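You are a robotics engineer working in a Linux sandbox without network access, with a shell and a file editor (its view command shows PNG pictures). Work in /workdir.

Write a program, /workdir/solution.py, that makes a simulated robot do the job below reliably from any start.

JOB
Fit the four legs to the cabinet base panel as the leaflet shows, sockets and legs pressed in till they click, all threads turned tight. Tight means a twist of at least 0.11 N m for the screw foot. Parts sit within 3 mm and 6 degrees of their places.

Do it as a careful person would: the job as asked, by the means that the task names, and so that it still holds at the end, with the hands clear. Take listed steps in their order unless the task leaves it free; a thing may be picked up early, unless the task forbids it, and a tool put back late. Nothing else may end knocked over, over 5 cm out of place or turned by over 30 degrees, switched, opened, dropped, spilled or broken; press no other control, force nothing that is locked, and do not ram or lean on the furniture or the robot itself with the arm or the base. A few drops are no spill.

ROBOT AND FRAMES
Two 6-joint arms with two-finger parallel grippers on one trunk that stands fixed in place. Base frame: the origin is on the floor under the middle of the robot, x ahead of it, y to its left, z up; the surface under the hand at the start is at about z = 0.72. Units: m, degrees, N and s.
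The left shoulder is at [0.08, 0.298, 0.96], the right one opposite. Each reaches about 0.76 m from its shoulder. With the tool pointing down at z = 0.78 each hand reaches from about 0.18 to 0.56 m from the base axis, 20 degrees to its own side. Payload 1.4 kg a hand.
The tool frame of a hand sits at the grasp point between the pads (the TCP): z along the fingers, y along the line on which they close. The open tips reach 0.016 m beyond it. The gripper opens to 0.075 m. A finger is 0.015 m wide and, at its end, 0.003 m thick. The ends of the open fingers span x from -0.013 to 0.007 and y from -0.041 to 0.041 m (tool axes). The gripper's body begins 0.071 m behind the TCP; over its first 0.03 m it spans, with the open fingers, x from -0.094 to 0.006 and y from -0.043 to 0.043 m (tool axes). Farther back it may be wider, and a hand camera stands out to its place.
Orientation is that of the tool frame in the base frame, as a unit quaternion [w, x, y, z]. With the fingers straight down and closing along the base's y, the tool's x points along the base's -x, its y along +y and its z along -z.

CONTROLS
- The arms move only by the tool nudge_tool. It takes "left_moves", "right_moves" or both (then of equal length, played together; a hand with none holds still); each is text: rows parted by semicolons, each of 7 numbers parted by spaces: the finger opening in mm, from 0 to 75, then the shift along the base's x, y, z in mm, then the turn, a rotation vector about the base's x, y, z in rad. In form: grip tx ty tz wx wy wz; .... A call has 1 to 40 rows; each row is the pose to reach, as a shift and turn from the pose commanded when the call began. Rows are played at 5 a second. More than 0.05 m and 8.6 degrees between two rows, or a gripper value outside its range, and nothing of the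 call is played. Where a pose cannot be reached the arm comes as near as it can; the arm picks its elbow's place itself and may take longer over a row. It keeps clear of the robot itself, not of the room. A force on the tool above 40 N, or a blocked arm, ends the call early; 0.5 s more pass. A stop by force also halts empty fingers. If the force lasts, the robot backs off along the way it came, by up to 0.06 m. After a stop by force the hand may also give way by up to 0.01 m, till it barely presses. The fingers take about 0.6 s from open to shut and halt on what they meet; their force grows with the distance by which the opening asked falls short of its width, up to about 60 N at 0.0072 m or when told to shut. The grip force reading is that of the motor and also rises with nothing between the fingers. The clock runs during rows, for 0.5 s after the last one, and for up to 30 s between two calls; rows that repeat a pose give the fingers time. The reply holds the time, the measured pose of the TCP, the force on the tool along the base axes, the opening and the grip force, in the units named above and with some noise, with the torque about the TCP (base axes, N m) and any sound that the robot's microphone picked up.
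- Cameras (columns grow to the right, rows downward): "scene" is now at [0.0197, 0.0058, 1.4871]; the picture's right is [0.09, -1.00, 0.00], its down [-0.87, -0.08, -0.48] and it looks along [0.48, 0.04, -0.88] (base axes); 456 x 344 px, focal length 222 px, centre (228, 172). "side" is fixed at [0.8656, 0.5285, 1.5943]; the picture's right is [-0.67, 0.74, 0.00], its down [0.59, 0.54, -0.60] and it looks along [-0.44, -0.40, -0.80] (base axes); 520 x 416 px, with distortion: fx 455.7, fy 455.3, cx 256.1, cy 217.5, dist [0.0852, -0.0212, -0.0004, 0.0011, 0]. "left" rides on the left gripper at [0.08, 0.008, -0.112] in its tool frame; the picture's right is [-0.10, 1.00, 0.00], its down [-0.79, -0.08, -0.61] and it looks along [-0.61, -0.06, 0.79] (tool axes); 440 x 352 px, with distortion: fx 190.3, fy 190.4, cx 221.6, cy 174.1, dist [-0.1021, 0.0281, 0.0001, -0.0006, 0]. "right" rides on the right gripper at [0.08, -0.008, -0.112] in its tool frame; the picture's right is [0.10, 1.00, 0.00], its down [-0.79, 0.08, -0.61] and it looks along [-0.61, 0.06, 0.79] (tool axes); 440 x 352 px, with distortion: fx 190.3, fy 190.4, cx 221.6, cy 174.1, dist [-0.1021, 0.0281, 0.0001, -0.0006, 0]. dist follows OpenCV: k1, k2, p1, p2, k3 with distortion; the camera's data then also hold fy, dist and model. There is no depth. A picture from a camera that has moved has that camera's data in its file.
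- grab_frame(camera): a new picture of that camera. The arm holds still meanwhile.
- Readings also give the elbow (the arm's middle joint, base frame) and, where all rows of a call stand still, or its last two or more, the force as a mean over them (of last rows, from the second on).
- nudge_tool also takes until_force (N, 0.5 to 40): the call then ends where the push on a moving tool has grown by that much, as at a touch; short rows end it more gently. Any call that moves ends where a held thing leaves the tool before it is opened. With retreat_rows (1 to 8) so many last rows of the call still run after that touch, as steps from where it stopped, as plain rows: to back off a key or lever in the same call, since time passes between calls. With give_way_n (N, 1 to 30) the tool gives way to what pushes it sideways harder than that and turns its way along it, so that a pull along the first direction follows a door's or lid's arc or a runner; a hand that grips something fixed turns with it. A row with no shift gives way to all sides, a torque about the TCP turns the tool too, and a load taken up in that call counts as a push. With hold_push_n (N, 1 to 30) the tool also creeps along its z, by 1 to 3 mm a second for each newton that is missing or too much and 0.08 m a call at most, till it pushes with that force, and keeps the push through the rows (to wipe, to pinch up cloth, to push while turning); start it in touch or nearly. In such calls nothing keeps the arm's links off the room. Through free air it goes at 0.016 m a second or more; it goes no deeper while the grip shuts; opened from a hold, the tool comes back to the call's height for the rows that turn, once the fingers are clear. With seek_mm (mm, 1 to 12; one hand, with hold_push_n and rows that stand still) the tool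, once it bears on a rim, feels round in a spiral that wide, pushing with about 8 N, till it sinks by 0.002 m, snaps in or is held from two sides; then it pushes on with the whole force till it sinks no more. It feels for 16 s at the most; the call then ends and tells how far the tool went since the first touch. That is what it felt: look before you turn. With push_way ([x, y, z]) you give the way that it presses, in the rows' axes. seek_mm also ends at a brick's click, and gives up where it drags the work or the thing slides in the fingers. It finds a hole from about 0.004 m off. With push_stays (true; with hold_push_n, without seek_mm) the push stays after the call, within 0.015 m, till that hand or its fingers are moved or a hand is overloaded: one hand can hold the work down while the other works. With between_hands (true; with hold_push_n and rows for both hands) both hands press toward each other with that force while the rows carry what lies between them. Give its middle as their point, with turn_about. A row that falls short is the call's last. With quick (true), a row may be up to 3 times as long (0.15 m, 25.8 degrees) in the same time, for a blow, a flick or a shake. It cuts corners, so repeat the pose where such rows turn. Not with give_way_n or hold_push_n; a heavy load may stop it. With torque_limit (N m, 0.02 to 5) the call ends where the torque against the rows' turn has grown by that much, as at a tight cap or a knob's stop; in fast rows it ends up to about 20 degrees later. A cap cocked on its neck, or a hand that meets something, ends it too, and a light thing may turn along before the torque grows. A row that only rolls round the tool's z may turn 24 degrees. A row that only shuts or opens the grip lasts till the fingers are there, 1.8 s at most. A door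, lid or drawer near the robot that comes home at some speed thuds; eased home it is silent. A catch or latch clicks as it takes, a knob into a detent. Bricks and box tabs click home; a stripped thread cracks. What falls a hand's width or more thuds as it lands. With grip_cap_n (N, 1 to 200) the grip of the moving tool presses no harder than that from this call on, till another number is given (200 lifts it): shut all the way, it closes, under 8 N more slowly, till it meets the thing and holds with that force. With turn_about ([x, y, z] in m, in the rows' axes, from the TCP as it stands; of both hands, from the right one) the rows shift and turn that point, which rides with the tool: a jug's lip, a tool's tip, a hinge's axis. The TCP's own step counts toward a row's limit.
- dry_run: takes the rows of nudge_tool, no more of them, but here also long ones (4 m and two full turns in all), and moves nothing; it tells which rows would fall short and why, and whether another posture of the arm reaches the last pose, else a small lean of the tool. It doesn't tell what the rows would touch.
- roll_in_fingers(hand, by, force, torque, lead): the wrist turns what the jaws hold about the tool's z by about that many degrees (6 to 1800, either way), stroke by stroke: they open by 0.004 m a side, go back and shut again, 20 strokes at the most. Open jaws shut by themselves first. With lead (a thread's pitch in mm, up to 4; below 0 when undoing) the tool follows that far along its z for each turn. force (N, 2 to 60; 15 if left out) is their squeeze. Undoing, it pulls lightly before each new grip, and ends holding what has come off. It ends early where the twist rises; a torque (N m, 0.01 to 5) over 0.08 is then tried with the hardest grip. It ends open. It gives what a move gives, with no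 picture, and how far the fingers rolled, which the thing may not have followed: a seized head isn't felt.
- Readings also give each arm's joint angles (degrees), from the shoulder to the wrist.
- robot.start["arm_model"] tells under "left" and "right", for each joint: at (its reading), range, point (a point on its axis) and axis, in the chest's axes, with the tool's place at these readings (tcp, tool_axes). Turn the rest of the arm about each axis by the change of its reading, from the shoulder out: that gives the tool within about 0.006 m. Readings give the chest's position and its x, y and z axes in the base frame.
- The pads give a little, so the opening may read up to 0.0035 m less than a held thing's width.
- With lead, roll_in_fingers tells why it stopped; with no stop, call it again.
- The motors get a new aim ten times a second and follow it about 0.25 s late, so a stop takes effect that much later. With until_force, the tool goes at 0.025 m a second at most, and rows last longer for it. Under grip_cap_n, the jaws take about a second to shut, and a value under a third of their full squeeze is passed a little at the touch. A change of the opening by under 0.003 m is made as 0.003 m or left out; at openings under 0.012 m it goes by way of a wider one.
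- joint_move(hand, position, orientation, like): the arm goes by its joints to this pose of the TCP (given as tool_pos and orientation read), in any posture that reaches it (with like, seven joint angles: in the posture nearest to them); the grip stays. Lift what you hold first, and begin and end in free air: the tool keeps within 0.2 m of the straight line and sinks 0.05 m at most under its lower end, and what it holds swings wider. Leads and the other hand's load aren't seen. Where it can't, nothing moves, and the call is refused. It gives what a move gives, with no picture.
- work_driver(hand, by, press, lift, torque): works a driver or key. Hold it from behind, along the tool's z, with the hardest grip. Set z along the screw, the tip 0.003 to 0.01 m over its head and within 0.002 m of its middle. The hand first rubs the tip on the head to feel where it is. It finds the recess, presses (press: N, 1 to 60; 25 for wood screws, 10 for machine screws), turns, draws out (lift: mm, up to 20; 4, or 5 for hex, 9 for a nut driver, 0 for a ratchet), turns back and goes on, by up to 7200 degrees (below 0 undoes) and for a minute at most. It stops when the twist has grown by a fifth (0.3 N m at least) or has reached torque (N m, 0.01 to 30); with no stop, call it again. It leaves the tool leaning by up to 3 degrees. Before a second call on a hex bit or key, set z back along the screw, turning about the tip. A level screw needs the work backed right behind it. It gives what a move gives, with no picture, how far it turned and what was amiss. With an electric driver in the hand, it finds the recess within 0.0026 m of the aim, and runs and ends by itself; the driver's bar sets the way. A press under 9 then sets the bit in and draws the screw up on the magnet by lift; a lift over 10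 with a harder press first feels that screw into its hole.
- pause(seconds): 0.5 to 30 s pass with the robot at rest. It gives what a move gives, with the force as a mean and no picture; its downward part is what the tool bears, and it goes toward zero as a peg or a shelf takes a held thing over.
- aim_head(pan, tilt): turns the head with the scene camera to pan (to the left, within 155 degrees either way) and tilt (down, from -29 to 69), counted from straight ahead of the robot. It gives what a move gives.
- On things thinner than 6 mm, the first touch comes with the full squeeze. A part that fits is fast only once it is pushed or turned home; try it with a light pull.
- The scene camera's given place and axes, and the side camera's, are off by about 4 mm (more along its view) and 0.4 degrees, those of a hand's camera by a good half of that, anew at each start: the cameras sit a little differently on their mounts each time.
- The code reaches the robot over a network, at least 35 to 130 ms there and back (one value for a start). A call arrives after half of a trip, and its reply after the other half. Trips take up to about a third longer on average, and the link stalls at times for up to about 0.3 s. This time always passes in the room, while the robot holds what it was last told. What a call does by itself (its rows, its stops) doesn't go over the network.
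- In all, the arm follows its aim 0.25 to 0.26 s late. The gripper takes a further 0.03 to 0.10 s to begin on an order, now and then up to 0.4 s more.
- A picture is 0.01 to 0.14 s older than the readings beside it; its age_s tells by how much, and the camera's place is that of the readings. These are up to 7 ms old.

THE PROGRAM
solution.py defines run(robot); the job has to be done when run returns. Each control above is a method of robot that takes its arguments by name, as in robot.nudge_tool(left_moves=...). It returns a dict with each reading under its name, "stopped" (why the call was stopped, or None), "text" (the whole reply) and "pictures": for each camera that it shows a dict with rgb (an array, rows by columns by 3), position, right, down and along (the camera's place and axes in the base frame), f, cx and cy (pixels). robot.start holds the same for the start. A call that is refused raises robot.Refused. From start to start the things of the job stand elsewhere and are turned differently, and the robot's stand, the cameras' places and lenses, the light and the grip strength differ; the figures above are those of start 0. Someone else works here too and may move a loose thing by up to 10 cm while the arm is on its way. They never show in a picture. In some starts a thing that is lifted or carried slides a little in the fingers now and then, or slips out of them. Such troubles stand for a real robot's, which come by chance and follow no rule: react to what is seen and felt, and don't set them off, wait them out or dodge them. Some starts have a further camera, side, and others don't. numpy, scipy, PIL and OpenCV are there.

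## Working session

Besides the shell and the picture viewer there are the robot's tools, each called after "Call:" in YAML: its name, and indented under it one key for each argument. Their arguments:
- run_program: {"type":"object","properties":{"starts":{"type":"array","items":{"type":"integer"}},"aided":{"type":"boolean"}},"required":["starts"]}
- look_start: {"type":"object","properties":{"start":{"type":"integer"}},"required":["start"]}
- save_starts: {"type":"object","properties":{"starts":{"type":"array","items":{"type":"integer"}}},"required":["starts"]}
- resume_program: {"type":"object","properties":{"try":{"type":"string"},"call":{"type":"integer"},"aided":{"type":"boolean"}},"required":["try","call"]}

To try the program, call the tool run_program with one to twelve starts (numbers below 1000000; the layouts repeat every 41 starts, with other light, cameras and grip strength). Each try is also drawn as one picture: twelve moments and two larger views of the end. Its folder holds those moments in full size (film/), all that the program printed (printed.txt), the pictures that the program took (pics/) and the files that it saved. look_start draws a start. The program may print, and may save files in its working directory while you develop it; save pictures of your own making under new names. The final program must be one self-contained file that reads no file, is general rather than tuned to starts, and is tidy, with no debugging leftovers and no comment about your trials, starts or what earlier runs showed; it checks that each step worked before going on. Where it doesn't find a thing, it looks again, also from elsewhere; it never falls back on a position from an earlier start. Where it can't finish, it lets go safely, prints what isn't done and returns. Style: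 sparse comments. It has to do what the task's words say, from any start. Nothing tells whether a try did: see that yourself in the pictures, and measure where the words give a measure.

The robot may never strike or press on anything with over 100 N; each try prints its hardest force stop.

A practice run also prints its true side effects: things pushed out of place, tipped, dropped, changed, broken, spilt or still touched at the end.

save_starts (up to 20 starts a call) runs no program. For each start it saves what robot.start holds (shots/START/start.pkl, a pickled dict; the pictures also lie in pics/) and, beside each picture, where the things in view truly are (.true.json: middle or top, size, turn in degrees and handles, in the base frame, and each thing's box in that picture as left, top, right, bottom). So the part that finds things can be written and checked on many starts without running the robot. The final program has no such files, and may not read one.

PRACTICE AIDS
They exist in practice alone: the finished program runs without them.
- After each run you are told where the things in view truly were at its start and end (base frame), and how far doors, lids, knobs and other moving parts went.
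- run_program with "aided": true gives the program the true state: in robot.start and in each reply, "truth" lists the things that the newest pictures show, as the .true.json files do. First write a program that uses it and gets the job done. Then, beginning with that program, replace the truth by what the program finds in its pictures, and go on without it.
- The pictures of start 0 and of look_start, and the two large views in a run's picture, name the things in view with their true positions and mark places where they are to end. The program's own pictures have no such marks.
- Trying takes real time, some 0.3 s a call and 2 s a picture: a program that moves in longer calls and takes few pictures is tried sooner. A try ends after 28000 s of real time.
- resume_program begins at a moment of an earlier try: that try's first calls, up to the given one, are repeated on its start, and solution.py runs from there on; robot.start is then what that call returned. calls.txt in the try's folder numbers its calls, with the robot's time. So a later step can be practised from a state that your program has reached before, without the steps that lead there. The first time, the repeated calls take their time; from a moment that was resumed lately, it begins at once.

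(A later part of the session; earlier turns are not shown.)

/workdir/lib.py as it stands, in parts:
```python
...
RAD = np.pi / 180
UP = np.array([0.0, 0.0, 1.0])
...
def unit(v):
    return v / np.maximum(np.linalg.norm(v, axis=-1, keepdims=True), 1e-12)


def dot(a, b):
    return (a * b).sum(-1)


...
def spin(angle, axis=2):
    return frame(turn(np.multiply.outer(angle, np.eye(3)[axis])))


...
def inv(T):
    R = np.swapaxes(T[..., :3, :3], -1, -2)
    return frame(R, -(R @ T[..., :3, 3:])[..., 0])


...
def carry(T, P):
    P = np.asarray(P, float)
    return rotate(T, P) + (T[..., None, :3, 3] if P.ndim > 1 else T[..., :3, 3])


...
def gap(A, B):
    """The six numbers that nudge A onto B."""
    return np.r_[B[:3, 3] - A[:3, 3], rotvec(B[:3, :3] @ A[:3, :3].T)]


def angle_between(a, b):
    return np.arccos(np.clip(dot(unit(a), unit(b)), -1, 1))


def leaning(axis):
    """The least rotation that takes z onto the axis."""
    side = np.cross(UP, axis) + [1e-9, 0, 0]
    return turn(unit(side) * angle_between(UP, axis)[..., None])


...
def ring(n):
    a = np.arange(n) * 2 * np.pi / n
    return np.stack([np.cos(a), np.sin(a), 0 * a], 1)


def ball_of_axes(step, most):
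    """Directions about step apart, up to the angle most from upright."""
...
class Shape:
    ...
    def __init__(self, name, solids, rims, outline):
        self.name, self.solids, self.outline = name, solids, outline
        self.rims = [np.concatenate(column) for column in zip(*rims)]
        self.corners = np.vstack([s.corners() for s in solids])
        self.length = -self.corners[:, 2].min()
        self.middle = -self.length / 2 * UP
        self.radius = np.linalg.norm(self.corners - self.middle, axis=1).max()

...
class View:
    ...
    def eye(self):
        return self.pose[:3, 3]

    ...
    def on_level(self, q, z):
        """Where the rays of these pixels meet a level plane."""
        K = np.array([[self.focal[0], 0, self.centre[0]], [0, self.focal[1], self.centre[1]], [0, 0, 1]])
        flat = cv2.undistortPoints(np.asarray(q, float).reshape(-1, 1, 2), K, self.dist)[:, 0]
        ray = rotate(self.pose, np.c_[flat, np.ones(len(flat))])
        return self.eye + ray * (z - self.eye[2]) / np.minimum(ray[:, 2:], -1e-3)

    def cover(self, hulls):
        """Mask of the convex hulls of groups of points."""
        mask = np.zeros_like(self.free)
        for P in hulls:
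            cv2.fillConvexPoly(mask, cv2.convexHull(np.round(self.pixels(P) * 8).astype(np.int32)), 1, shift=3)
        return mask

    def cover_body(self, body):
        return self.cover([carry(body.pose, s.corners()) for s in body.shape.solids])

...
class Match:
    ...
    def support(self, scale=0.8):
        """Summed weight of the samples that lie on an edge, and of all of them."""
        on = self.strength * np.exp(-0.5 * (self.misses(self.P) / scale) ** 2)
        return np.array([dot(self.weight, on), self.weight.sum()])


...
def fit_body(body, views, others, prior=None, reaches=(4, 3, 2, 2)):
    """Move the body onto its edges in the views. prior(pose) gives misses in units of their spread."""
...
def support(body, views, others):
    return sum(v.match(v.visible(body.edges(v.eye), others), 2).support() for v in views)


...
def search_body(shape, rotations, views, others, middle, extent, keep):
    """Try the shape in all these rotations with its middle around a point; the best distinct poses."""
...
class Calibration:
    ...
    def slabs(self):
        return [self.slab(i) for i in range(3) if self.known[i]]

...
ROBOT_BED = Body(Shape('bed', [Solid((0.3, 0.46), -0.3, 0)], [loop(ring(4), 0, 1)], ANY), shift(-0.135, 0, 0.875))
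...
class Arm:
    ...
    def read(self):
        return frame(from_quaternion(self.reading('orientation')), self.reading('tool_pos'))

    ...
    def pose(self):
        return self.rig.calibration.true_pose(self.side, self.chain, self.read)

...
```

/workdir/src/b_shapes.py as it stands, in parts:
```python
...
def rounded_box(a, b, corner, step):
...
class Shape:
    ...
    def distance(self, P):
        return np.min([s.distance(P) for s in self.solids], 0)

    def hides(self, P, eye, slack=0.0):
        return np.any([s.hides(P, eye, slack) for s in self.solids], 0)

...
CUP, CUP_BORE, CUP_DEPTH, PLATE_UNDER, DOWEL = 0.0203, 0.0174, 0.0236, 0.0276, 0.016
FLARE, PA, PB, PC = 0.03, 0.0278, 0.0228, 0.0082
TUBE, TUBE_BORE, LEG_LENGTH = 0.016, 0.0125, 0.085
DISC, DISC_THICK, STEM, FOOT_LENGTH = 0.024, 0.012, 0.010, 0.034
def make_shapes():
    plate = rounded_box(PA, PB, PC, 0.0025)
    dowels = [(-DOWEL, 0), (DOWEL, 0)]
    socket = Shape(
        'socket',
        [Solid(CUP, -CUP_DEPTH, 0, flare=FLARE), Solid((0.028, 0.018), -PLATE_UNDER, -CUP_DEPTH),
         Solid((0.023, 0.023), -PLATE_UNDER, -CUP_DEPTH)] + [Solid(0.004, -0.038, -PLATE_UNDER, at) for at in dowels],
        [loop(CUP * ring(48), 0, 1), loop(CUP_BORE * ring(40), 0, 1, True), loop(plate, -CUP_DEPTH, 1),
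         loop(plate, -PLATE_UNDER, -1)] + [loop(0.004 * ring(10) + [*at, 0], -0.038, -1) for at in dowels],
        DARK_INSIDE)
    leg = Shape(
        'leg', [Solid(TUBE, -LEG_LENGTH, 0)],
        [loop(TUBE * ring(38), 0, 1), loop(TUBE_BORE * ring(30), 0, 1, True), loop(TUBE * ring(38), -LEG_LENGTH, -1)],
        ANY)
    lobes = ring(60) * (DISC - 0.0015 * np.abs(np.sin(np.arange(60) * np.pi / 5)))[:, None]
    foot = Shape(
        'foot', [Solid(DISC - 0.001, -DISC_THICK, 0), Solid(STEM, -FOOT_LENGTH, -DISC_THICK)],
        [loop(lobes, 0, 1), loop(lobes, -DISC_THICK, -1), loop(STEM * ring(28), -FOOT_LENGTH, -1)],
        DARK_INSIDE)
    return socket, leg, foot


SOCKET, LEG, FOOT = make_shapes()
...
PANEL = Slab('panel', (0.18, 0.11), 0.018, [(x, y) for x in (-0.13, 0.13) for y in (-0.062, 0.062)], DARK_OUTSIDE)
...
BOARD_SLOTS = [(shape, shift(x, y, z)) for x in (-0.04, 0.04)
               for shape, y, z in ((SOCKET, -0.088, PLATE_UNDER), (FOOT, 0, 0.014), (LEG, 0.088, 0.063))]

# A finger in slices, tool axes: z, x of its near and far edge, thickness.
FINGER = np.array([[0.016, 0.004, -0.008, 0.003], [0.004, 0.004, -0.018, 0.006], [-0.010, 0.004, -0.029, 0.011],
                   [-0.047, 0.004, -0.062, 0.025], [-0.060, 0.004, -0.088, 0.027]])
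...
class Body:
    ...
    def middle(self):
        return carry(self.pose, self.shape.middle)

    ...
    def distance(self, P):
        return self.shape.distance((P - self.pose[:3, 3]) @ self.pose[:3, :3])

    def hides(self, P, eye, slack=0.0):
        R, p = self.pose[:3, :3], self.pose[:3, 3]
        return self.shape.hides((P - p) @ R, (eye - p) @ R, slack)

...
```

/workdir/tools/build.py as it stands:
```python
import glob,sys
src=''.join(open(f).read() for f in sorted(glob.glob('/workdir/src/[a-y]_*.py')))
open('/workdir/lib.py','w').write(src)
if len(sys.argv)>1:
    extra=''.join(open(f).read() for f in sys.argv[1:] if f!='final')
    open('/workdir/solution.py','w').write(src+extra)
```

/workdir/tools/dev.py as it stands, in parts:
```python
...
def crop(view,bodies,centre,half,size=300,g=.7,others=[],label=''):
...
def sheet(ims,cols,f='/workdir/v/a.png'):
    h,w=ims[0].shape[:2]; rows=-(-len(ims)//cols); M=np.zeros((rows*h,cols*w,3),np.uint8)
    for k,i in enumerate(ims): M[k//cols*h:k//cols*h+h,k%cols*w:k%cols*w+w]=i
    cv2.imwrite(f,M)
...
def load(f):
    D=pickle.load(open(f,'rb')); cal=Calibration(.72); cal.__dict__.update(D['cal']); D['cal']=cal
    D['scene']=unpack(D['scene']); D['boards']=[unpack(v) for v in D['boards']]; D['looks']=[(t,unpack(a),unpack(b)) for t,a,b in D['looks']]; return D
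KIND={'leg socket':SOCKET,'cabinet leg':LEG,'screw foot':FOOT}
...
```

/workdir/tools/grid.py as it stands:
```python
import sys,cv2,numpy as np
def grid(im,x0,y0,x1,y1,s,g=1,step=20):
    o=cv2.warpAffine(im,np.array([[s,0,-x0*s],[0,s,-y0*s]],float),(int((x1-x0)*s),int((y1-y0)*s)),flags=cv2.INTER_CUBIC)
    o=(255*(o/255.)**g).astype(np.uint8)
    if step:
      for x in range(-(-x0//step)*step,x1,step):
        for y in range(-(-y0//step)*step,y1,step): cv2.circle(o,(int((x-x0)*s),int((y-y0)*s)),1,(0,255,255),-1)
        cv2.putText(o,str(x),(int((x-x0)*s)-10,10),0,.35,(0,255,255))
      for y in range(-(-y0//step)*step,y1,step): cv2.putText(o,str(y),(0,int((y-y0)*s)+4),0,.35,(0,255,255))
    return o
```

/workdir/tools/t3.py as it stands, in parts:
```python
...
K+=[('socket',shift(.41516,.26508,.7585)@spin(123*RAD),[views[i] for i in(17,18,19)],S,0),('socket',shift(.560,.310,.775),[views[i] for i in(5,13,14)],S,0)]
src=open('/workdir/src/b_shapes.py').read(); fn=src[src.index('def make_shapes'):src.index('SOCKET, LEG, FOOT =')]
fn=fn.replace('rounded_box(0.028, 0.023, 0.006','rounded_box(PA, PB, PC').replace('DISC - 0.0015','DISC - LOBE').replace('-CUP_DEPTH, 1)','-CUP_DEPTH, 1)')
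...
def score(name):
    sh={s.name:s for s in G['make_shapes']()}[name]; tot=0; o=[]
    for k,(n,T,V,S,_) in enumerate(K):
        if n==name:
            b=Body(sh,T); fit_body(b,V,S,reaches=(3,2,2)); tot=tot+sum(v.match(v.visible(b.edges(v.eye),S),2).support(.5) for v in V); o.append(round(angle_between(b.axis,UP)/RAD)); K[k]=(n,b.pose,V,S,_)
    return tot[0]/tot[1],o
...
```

View /workdir/v/a.png

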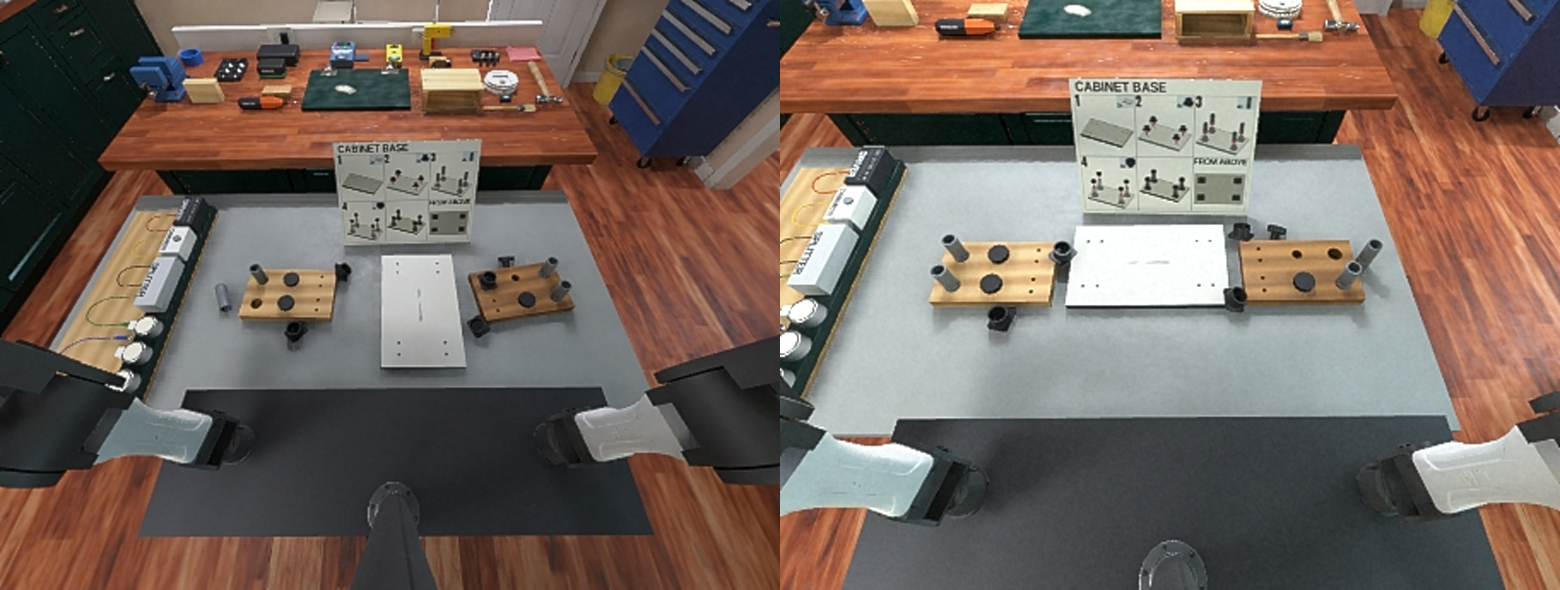

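```bash
cd /workdir; cat tools/t9.py; sed -n 1,27p tools/t10.py; cat tools/t8.py | head -40; python3 - <<'E'
import pickle
L=pickle.load(open('/workdir/runs/012_start0/log.pkl','rb'))
for n,k,o in L[-60:]:
    if isinstance(o,dict) and (o.get('stopped') or o.get('heard')): print(n,{a:b for a,b in k.items() if 'moves' not in a},o.get('stopped'),o.get('heard'))
print(L[-2][2]['text'])
E
```

```text
from dev import *
for run in('004_start0','005_start13','007_start0','008_start0'):
    log=pickle.load(open(f'/workdir/runs/{run}/log.pkl','rb'))
    out={'left':[],'right':[]}
    for e in log:
        r=e[-1]
        if not isinstance(r,dict): continue
        if 'left_tool_pos' in r: last=r
        for side in('left','right'):
            if side in r.get('pictures',{}) and last[side+'_gripper_width']>.05:
                v=View(r['pictures'][side]); T=frame(from_quaternion(last[side+'_orientation']),last[side+'_tool_pos'])
                if not out[side]: M={**globals().get('M',{}),side:inv(T)@v.pose}
                v.pose=M[side]; v.opening=last[side+'_gripper_width']
                out[side].append(np.r_[finger_offset([v])*1000,v.opening*1000])
    for side in out:
        if out[side]: o=np.array(out[side]); print(run,side,len(o),o[0],o.mean(0),o.std(0),np.abs(o-np.median(o,0)).max(0))
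    if run>'006': print(np.array(out['left']))
from dev import *
st=start(0)
chains={s:Chain(st['arm_model'][s],np.array(st['chest position'])) for s in('left','right')}
az=np.arange(-180,181,5)*RAD
def longest(ok):
    best=cur=0
    for o in ok:
        cur=cur+1 if o else 0; best=max(best,cur)
    return max(best-1,0)*5
rows=[]
for s in range(40):
    T=truth(s); p=[t for t in T if 'panel' in t['name']][0]
    P=shift(*p['centre'][:2],.738)@spin(p['yaw']*RAD)
    seats=carry(P,PANEL.seats)
    for k,c in enumerate(seats):
        side=min(chains,key=lambda s:np.linalg.norm((c-chains[s].base)[:2])); ch=chains[side]
        r=np.linalg.norm((c-ch.base)[:2])
        others=[Body(LEG,shift(*o+[0,0,.09])) for j,o in enumerate(seats)]+[Body(FOOT,shift(*o+[0,0,.104])) for j,o in enumerate(seats) if j!=k and np.linalg.norm((o-ch.base)[:2])>r]
        out=[]
        for pitch in range(0,60,5):
            tool=shift(*c+[0,0,.110])@grasp(FOOT,az,pitch*RAD)
            ok=ch.slack(ch.inverse(tool))>4*RAD
            pts=carry(tool,hand_points(.06)); room=np.min([o.distance(pts) for o in others],0).min(1)
            out.append(longest(ok&(room>.004)))
        rows.append((r,s,out))
rows.sort()
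for r,s,o in rows[::8]+rows[-6:]: print(round(r,3),s,o)
from dev import *
LINES=np.array([[[0.005,0.003,0.014],[0.005,0.0065,-0.002]],[[0.005,0.0065,-0.002],[0.005,0.020,-0.040]],[[-0.008,0,0.014],[-0.050,0.001,-0.035]]])
N=(8,16,20)
def model(w,L):
    E=[]
    for s in(-1,1):
        for (a,b),n,o in zip(L,N,(1,1,-1)):
            P=(np.linspace(a,b,n)+[0,w/2,0])*[1,s,1]
            E.append((P,unit(np.gradient(P,axis=0)),np.tile([0,o*s,0],(n,1)),np.tile(DARK_INSIDE,(n,1)),np.ones(n)))
    return [np.concatenate(c) for c in zip(*E)]
data=[]
for s in range(40):
    st=start(s)
    for side in('left','right'):
        v=View(st['pictures'][side]); T=frame(from_quaternion(st[side+'_orientation']),st[side+'_tool_pos'])
        v.pose=inv(T)@v.pose
        data.append([s,side,v,st[side+'_gripper_width'],np.zeros(3)])
for it in range(8):
    S=[];H=np.zeros((6,6));g=np.zeros(6);Ms=[]
    for d in data:
        s,side,v,w,x=d
        E=model(w,LINES)
        for reach in ((9,6,4,3,2) if it<3 else (3,2)):
            m=v.match([E[0]+x]+E[1:],reach)
            for sc in(reach/1.5,reach/3):
                miss,J,wt=m.linear(E[0]+x,np.zeros(3),sc); J=J[:,:3]
                x=x-np.linalg.solve(J.T@(J*wt[:,None])+np.eye(3)/.004**2,J.T@(wt*miss)+x/.004**2)
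        d[4]=x; Ms.append(m); S.append(m.support()[0]/88)
    X=np.array([d[4] for d in data]); mean=X.mean(0)*[1,0,1]
    for d,m in zip(data,Ms):
        s,side,v,w,x=d; P=model(w,LINES)[0]
        wt=m.linear(P+x,np.zeros(3),1)[2]; d[4]=x=x-mean; miss=m.misses(P+x); J=[]
        for k in range(6):
            L=LINES.copy(); L[k//2,k%2,1]+=1e-6; J.append((m.misses(model(w,L)[0]+x)-miss)/1e-6)
        J=np.array(J).T; H+=J.T@(J*wt[:,None]); g+=J.T@(wt*miss)
    LINES[:,:,1]-=np.linalg.solve(H,g).reshape(3,2)
    X=X.reshape(40,2,3)*1000
    print(it,'support',np.percentile(S,[5,50,95]),'mean',X.mean(0).ravel(),'sd',X.std(0).ravel(),LINES[:,:,1].ravel()*1000)
print(X[[0,2,13,16]])
nudge_tool {'torque_limit': 0.25} stopped in row 6 (left hand): the torque grew by the amount asked; the commanded pose is now the measured one None
time_s: 239.9
left_tool_pos: [0.4776, 0.1791, 0.8453]
left_orientation: [0.048, -0.468, 0.882, 0.037]
left_contact_force: [-2.0, 0.5, 0.4]
left_moment: [-0.03, 0.01, 0.0]
left_gripper_width: 0.0455
left_grasp_force: 15.9
left_joint angles: [13.3, 43.0, 0.0, 75.4, 60.3, 96.8, 69.2]
left_elbow: [0.255, 0.254, 1.1529]
right_tool_pos: [0.1104, -0.4901, 0.9995]
right_orientation: [0.0, 0.573, 0.82, -0.002]
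right_contact_force: [-0.6, 0.6, -1.6]
right_moment: [-0.01, 0.0, 0.0]
right_gripper_width: 0.0749
right_grasp_force: 0.0
right_joint angles: [-74.1, -6.9, 0.0, 106.6, 80.2, 90.2, -4.2]
right_elbow: [0.0571, -0.2892, 1.222]
left joints allow a turn about the tool's z of: [190.0, -40.0]
chest position: [-0.0, -0.0, 0.96]
chest axes: [[1.0, 0.0, 0.0], [0.0, 1.0, 0.0], [0.0, 0.0, 1.0]]
head pan, tilt: [0.0, 60.1]
stopped in row 6 (left hand): the torque grew by the amount asked; the commanded pose is now the measured one
```

```bash
cd /workdir; cat > /tmp/a.py <<'E'
import sys; sys.path.insert(0,'/workdir/tools')
from dev import *
ims=[]
for r in ('006_start2','006_start16'):
    D=load(f'/workdir/runs/{r}/data.pkl')
    for t,a,b in D['looks']:
        print(t['name'],t['centre'],t['tilt'])
        for v in (a,b): ims.append(crop(v,[],np.array(t['centre']),.06,240))
sheet(ims,6)
E
python3 /tmp/a.py
```

```text
leg socket [0.347, 0.266, 0.739] 0
leg socket [0.539, 0.15, 0.743] 46
cabinet leg [0.456, 0.498, 0.736] 90
leg socket [0.356, -0.236, 0.738] 26
screw foot [0.572, -0.358, 0.737] 56
leg socket [0.4, 0.364, 0.739] 0
leg socket [0.559, 0.249, 0.753] 11
leg socket [0.621, -0.172, 0.743] 29
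leg socket [0.44, -0.141, 0.743] 24
cabinet leg [0.538, -0.446, 0.763] 0
screw foot [0.623, -0.257, 0.737] 56
```

View /workdir/v/a.png

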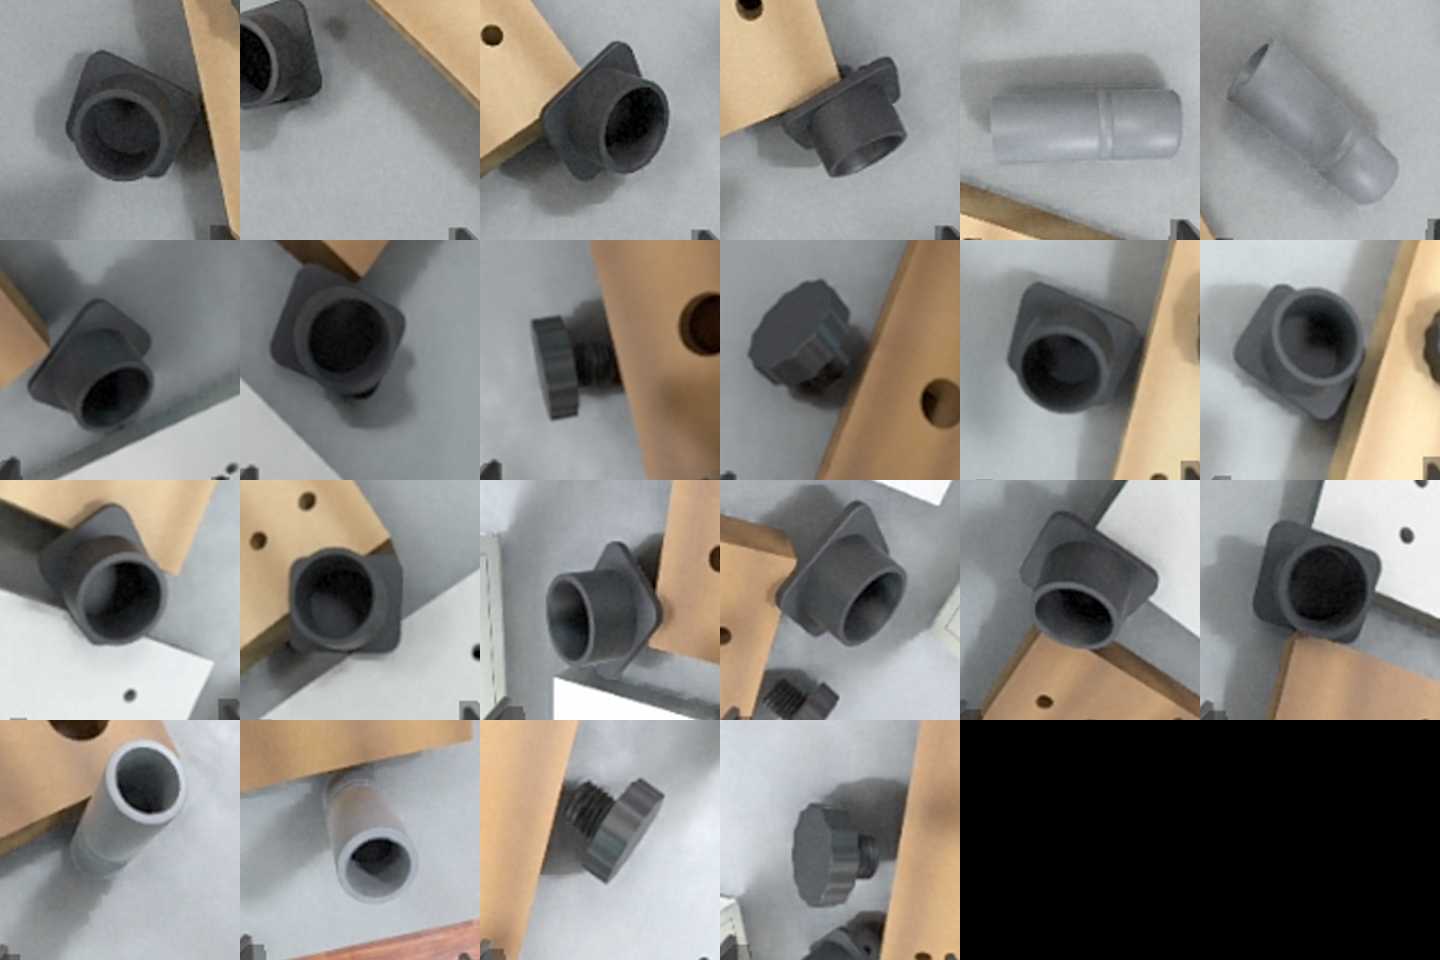

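```bash
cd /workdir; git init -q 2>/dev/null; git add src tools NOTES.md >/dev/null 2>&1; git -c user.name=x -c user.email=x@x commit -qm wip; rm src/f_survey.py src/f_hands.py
cat > src/f_scan.py <<'E'


# ---------------------------------------------------------------- telling things from the table

def disc(radius):
    return cv2.getStructuringElement(cv2.MORPH_ELLIPSE, (2 * max(1, round(radius)) + 1,) * 2)


def blur(image, size):
    return cv2.GaussianBlur(image.astype(np.float32), (0, 0), size)


def background(tones, surface, spread, scale):
    """The tones of a plain surface as they would be with nothing on it."""
    usual = np.median(tones[surface], 0) if surface.any() else np.zeros(2)
    plain = surface & (np.abs(tones - usual) < [0.4, 0.15]).all(-1)
    for size in (0.06 * scale, 0.035 * scale):
        smooth = usual + blur((tones - usual) * plain[..., None], size) / (blur(plain, size)[..., None] + 1e-6)
        plain &= np.linalg.norm(tones - smooth, axis=-1) < 1.5 * spread
    return smooth


class Scan:
    """A picture read against the bare table and the slabs."""

    def __init__(self, view, calibration):
        self.view, self.table, self.slabs = view, calibration.table, calibration.slabs()
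        pixels = np.stack(np.indices(view.grey.shape)[::-1], -1)
        P = self.ground = view.on_level(pixels, self.table).reshape(*view.grey.shape, 3)
        self.scale = view.focal[0] / (1.15 * (view.eye[2] - self.table))
        self.tones = blur(np.dstack([np.log(view.grey + 8), view.tones[..., 1] / (view.grey + 8)]), 0.002 * self.scale)
        self.from_slabs = np.min([slab.distance(P) for slab in self.slabs], 0)
        panel = self.slabs[0]
        self.region = (view.free > 0) & (np.abs(P[..., :2] - [0.48, 0]) < [0.28, 0.95]).all(-1)
        self.region &= (angle_between(view.eye - P, UP) < 55 * RAD) & ~ROBOT_BED.hides(P, view.eye, -0.01)
        self.region &= (P[..., 0] < carry(panel.pose, PANEL.corners)[:, 0].max() + 0.035) | (np.abs(P[..., 1] - panel.middle[1]) > 0.25)
        self.bare = ~np.any([self.around(view.cover_body(slab), 0.003) for slab in self.slabs], 0)

    def around(self, mask, distance):
        return cv2.dilate(mask.astype(np.uint8), disc(distance * self.scale)) > 0

    def free_area(self):
        """Lines (normal, offset) that bound the plain table top on the left and the right."""
        near = self.region & self.bare & (self.from_slabs < 0.12)
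        miss = self.tones - np.median(self.tones[near], 0)
        plain = self.region & ((np.abs(miss + [0.1, 0]) < [0.65, 0.13]).all(-1) | ~self.bare)
        labels = cv2.connectedComponents(cv2.morphologyEx(plain.astype(np.uint8), cv2.MORPH_OPEN, disc(0.012 * self.scale)))[1]
        main = np.bincount(labels[near & (labels > 0)]).argmax()
        hull = cv2.convexHull(self.ground[labels == main][:, :2].astype(np.float32))
        corners = cv2.approxPolyDP(hull, 0.006, True)[:, 0].astype(float)
        normals = unit(np.roll(corners, -1, 0) - corners)[:, ::-1] * [1, -1]
        normals *= np.sign(dot(normals, corners - corners.mean(0)))[:, None]
        return np.c_[normals, dot(normals, corners)][np.abs(normals[:, 1]) > 0.5]

    def spots(self, area, parts):
        """Strength and place of what may be a part: first the dark things, then those of any tone."""
        view = self.view
        region = self.region & (inside(area, self.ground) > 0.008)
        region &= ~self.around(sum((view.cover_body(part) for part in parts + view.held), 0 * view.free), 0.005)
        holes = [carry(slab.pose, slot[:3, 3] * [1, 1, 0] + HOLE[shape] * ring(16))
                 for slab in self.slabs[1:] for shape, slot in BOARD_SLOTS]
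        region &= view.cover(holes) == 0
        miss = self.tones - background(self.tones, region & self.bare, 0.06, self.scale)
        dark = region * np.clip(-miss[..., 0] - 1.5 * np.abs(miss[..., 1]), 0, 1)
        shade = np.where(miss[..., 0] < 0, 0.7 * np.exp(-self.from_slabs / 0.02), 0)
        odd = (region & self.bare) * (np.linalg.norm(miss, axis=-1) - shade - 0.04)
        for slab, spread in zip(self.slabs, (0.08, 0.25, 0.25)):
            top = region & ~self.around(view.cover([carry(slab.pose, slab.shape.corners[4:])]) == 0, 0.003)
            miss = self.tones - background(self.tones, top, spread, self.scale)
            odd[top] = 0.7 * (np.linalg.norm(miss, axis=-1) - spread)[top]
        return (self.peaks(blur(dark, 0.011 * self.scale) / 0.35),
                self.peaks(blur(np.clip(odd, 0, 0.3), 0.016 * self.scale) / 0.05))

    def peaks(self, score):
        found = []
        for row, column in np.argwhere((score >= cv2.dilate(score, disc(0.025 * self.scale))) & (score > 1)):
            place = self.view.on_level([column, row], self.table + 0.022)[0]
            for slab in self.slabs:
                above = self.view.on_level([column, row], slab.pose[2, 3] + 0.018)[0]
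                if (np.abs(carry(inv(slab.pose), above)[:2]) < slab.shape.half).all():
                    place = above
            found.append((score[row, column], place))
        return sorted(found, key=lambda spot: -spot[0])


def inside(area, P):
    return (area[:, 2] - P[..., :2] @ area[:, :2].T).min(-1)
E
python3 - <<'E'
import re
p='/workdir/src/b_shapes.py'; s=open(p).read()
s=s.replace("""FLARE, PA, PB, PC = 0.03, 0.0278, 0.0228, 0.0082
""","")
s=s.replace("rounded_box(PA, PB, PC, 0.0025)","rounded_box(0.0278, 0.0228, 0.0082, 0.0025)").replace("flare=FLARE","flare=0.03")
s=s.replace("""
# A finger in slices""","""HOLE = {SOCKET: 0.0, LEG: 0.019, FOOT: 0.013}

# A finger in slices""")
open(p,'w').write(s)
E
python3 tools/build.py
cat > /tmp/a.py <<'E'
import sys; sys.path.insert(0,'/workdir/tools')
from dev import *
ims=[]
for r in ('006_start2','006_start16'):
    D=load(f'/workdir/runs/{r}/data.pkl'); cal=D['cal']; v=D['scene']
    t0=time.time(); sc=Scan(v,cal); area=sc.free_area(); print(area,time.time()-t0)
    parts=[]
    for i in(1,2):
        for sh,S in BOARD_SLOTS:
            b=Body(sh,cal.slab(i).pose@S); p0=b.pose
            s=fit_body(b,D['boards'][2*i-2:2*i],cal.slabs(),lambda pose: gap(p0,pose)/np.repeat([.001,2*RAD],3))
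            there=any(t['name'] in KIND and KIND[t['name']] is sh and np.linalg.norm(b.middle-t['centre'])<.018 for t in D['things'])
            print(sh.name,there,s,s[0]/s[1])
            if there: parts.append(b)
    t0=time.time(); a,b=sc.spots(area,parts); print(time.time()-t0)
    print([(round(s,1),p.round(2)) for s,p in a]); print([(round(s,1),p.round(2)) for s,p in b])
    im=v.rgb[...,::-1]*(0.5+0.5*(sc.region&(inside(area,sc.ground)>0))[...,None])
    ims.append(cv2.resize(im.astype(np.uint8),(780,590),interpolation=cv2.INTER_CUBIC))
sheet(ims,2)
E
python3 /tmp/a.py
```

```text
[[ 0.76 -0.65  0.99]
 [ 0.77  0.64  0.97]
 [-0.    1.    0.61]
 [-0.39 -0.92  0.51]
 [ 0.01 -1.    0.65]] 0.09941458702087402
socket False [ 21.57 285.9 ] 0.07543116868325765
foot True [ 91.18 151.63] 0.601343765056312
leg False [ 17.41 126.73] 0.13737665386958606
socket False [ 34.06 249.27] 0.1366378781554303
foot True [123.6  150.39] 0.8218704371592156
leg True [ 85.43 117.93] 0.7244560828701111
socket True [161.16 258.03] 0.6245598602777515
foot False [ 12.29 146.07] 0.08414590667637986
leg True [ 94.27 166.42] 0.5664481048323621
socket False [ 19.21 295.22] 0.06505839621378126
foot True [ 79.27 125.76] 0.6303420199585554
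leg True [65.34 71.58] 0.9128645639063725
0.12121891975402832
[(np.float32(2.7), array([0.34, 0.26, 0.74])), (np.float32(2.7), array([ 0.35, -0.24,  0.74])), (np.float32(2.6), array([0.54, 0.15, 0.74])), (np.float32(2.0), array([ 0.56, -0.34,  0.76])), (np.float32(1.4), array([ 0.23, -0.01,  0.74])), (np.float32(1.4), array([0.41, 0.47, 0.74]))]
[(np.float32(5.7), array([0.34, 0.26, 0.74])), (np.float32(5.1), array([ 0.34, -0.24,  0.74])), (np.float32(4.1), array([0.53, 0.14, 0.74])), (np.float32(3.3), array([0.41, 0.47, 0.74])), (np.float32(3.0), array([ 0.38, -0.48,  0.74])), (np.float32(2.9), array([0.62, 0.11, 0.74])), (np.float32(2.4), array([ 0.58, -0.36,  0.74])), (np.float32(2.4), array([ 0.23, -0.01,  0.74])), (np.float32(1.6), array([0.3 , 0.57, 0.74])), (np.float32(1.4), array([ 0.6 , -0.07,  0.76])), (np.float32(1.3), array([ 0.62, -0.23,  0.74])), (np.float32(1.3), array([0.61, 0.  , 0.76])), (np.float32(1.1), array([0.55, 0.58, 0.74])), (np.float32(1.1), array([0.41, 0.58, 0.74])), (np.float32(1.0), array([0.65, 0.58, 0.74]))]
[[ 0.65 -0.76  0.89]
 [ 0.62  0.79  1.02]
 [-0.    1.    0.72]
 [-0.55  0.84  0.47]
 [-0.22 -0.98  0.48]
 [ 0.02 -1.    0.55]] 0.08304238319396973
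socket False [ 20.7  256.56] 0.08069211773712096
foot True [133.66 153.16] 0.8726828021598901
leg True [ 51.96 117.64] 0.44169837933678946
socket False [ 21.49 273.95] 0.07845883346771486
foot True [134.82 149.83] 0.8998402084917096
leg True [ 66.23 147.79] 0.4481523346325609
socket False [ 27.64 255.63] 0.10811435920820542
foot False [ 16.64 150.48] 0.11057622786571852
leg False [ 15.24 132.15] 0.11533129448509624
socket False [ 18.21 291.47] 0.06247702779958835
foot True [123.61 140.61] 0.879093608733858
leg True [49.91 52.86] 0.9441224010629935
0.13629889488220215
[(np.float32(2.8), array([0.39, 0.36, 0.74])), (np.float32(2.7), array([ 0.43, -0.14,  0.74])), (np.float32(2.5), array([ 0.63, -0.17,  0.74])), (np.float32(2.4), array([0.54, 0.25, 0.74])), (np.float32(2.0), array([ 0.62, -0.25,  0.74])), (np.float32(1.5), array([ 0.58, -0.48,  0.74])), (np.float32(1.2), array([0.41, 0.13, 0.74])), (np.float32(1.1), array([ 0.42, -0.04,  0.74]))]
[(np.float32(5.1), array([0.38, 0.36, 0.74])), (np.float32(4.6), array([ 0.63, -0.17,  0.74])), (np.float32(4.0), array([ 0.56, -0.46,  0.74])), (np.float32(3.4), array([ 0.62, -0.24,  0.74])), (np.float32(3.2), array([ 0.43, -0.14,  0.74])), (np.float32(2.6), array([0.55, 0.25, 0.74])), (np.float32(1.6), array([0.26, 0.68, 0.74])), (np.float32(1.6), array([0.33, 0.68, 0.74])), (np.float32(1.4), array([0.4 , 0.68, 0.74])), (np.float32(1.3), array([0.51, 0.68, 0.74])), (np.float32(1.3), array([0.59, 0.68, 0.74])), (np.float32(1.0), array([0.68, 0.68, 0.74])), (np.float32(1.0), array([0.64, 0.18, 0.76]))]bash: git: command not found
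```

View /workdir/v/a.png

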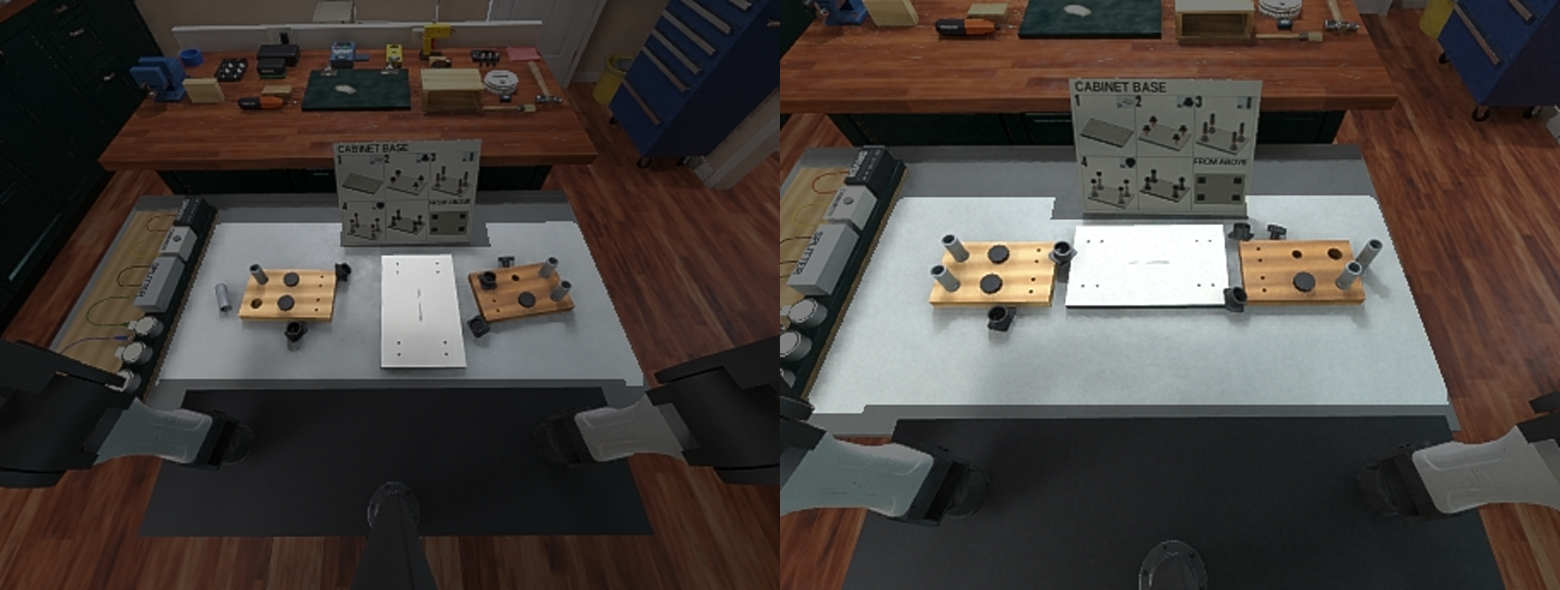

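```bash
cd /workdir; mkdir -p bak; cp -r src bak/src_0100
cat > src/h_survey.py <<'E'


# ---------------------------------------------------------------- finding the parts

def rotations_of(shape):
    R = leaning(ball_of_axes(12 * RAD, 180 * RAD))
    return (R[:, None] @ spin(np.arange(0, 180, 15) * RAD)[:, :3, :3]).reshape(-1, 3, 3) if shape is SOCKET else R


def merit(held):
    return held[0] - 0.3 * held[1]


def recognise(shapes, views, others, table, place):
    """The resting part that best explains the edges around a place, or None."""
    best = (10, None)
    for shape in shapes:
        extent = (0.036, 0.036, 0.024) if shape is LEG else (0.024, 0.024, 0.016)
        middle = place + (0.012 if shape is LEG else 0.004) * UP
        for body in search_body(shape, rotations_of(shape), views, others, middle, extent, 6):
            held = fit_body(body, views, others)
            P = carry(body.pose, shape.surface)
            rest = min([P[:, 2].min() - table] + [other.distance(P).min() for other in others])
            DEBUG and print('    ', shape.name, held.round(), round(merit(held)), round(rest * 1000, 1), body.middle.round(3), round(angle_between(body.axis, UP) / RAD))
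            if held[0] > 0.42 * held[1] and -0.005 < rest < 0.006 and merit(held) > best[0]:
                best = (merit(held), body)
    return best[1]
E
python3 - <<'E'
p='/workdir/src/b_shapes.py'; s=open(p).read()
s=s.replace("""        self.length = -self.corners""","""        self.surface = np.vstack([np.linspace(*np.split(s.corners(), 2), int(s.size[2] / 0.008) + 2).reshape(-1, 3) for s in solids])
        self.length = -self.corners""")
open(p,'w').write(s)
E
python3 tools/build.py
cat > /tmp/a.py <<'E'
import sys; sys.path.insert(0,'/workdir/tools')
from dev import *
import lib
lib.DEBUG=len(sys.argv)>1
ims=[]; rng=np.random.default_rng(0)
for r in ('006_start2','006_start16'):
    D=load(f'/workdir/runs/{r}/data.pkl'); cal=D['cal']
    parts=[]
    for i in(1,2):
        for sh,S in BOARD_SLOTS:
            b=Body(sh,cal.slab(i).pose@S)
            if any(t['name'] in KIND and KIND[t['name']] is sh and np.linalg.norm(b.middle-t['centre'])<.018 for t in D['things']): parts.append(b)
    others=cal.slabs()+parts
    for t,a,b in D['looks']:
        c=np.array(t['centre']); t0=time.time()
        body=recognise((SOCKET,LEG,FOOT),[a,b],others,cal.table,np.r_[c[:2]+rng.uniform(-.015,.015,2),.742])
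        print(t['name'],t['tilt'],body and (body.shape.name,((body.middle-c)*1000).round(1),round(angle_between(body.axis,UP)/RAD),support(body,[a],others).round(),support(body,[b],others).round()),round(time.time()-t0,1))
        for v in (a,b): ims.append(crop(v,[body] if body else [],c,.06,240,others=others))
        if body: 
            p=np.r_[c[:2]+unit(rng.normal(size=2))*.08,.742]
            x=recognise((SOCKET,LEG,FOOT),[a,b],others+[body],cal.table,p)
            if x: print('   FALSE',x.shape.name,x.middle,support(x,[a,b],others+[body]))
sheet(ims,6)
E
python3 /tmp/a.py
```

```text
leg socket 0 ('leg', array([22.3,  6.5, 27. ]), 167, array([31., 66.]), array([39., 86.])) 5.6
leg socket 46 ('socket', array([ 4. , -1.7,  0.2]), 45, array([108., 136.]), array([ 96., 120.])) 4.9
cabinet leg 90 ('leg', array([ 3.3, -1.5,  0.9]), 87, array([71., 91.]), array([ 64., 116.])) 4.6
leg socket 26 ('socket', array([12.9, -0.1,  0.4]), 27, array([ 94., 129.]), array([ 99., 151.])) 4.9
screw foot 56 ('foot', array([14.1,  2.1, -3.6]), 55, array([26., 56.]), array([40., 79.])) 5.7
leg socket 0 ('socket', array([-6.9,  1.8, -0.5]), 2, array([ 75., 140.]), array([ 98., 142.])) 5.3
leg socket 11 ('socket', array([-7.9,  4.1,  0.1]), 11, array([110., 134.]), array([137., 165.])) 4.8
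leg socket 29 ('socket', array([-0.9,  7.8, -0.9]), 28, array([ 98., 129.]), array([106., 124.])) 4.8
leg socket 24 ('socket', array([-2.3,  6. ,  0.1]), 23, array([111., 134.]), array([128., 146.])) 4.9
cabinet leg 0 ('leg', array([ 2.2,  7.1, -0.3]), 0, array([ 80., 103.]), array([78., 92.])) 5.0
screw foot 56 ('foot', array([-1.6,  9.1,  0.8]), 55, array([58., 79.]), array([58., 78.])) 4.7
```

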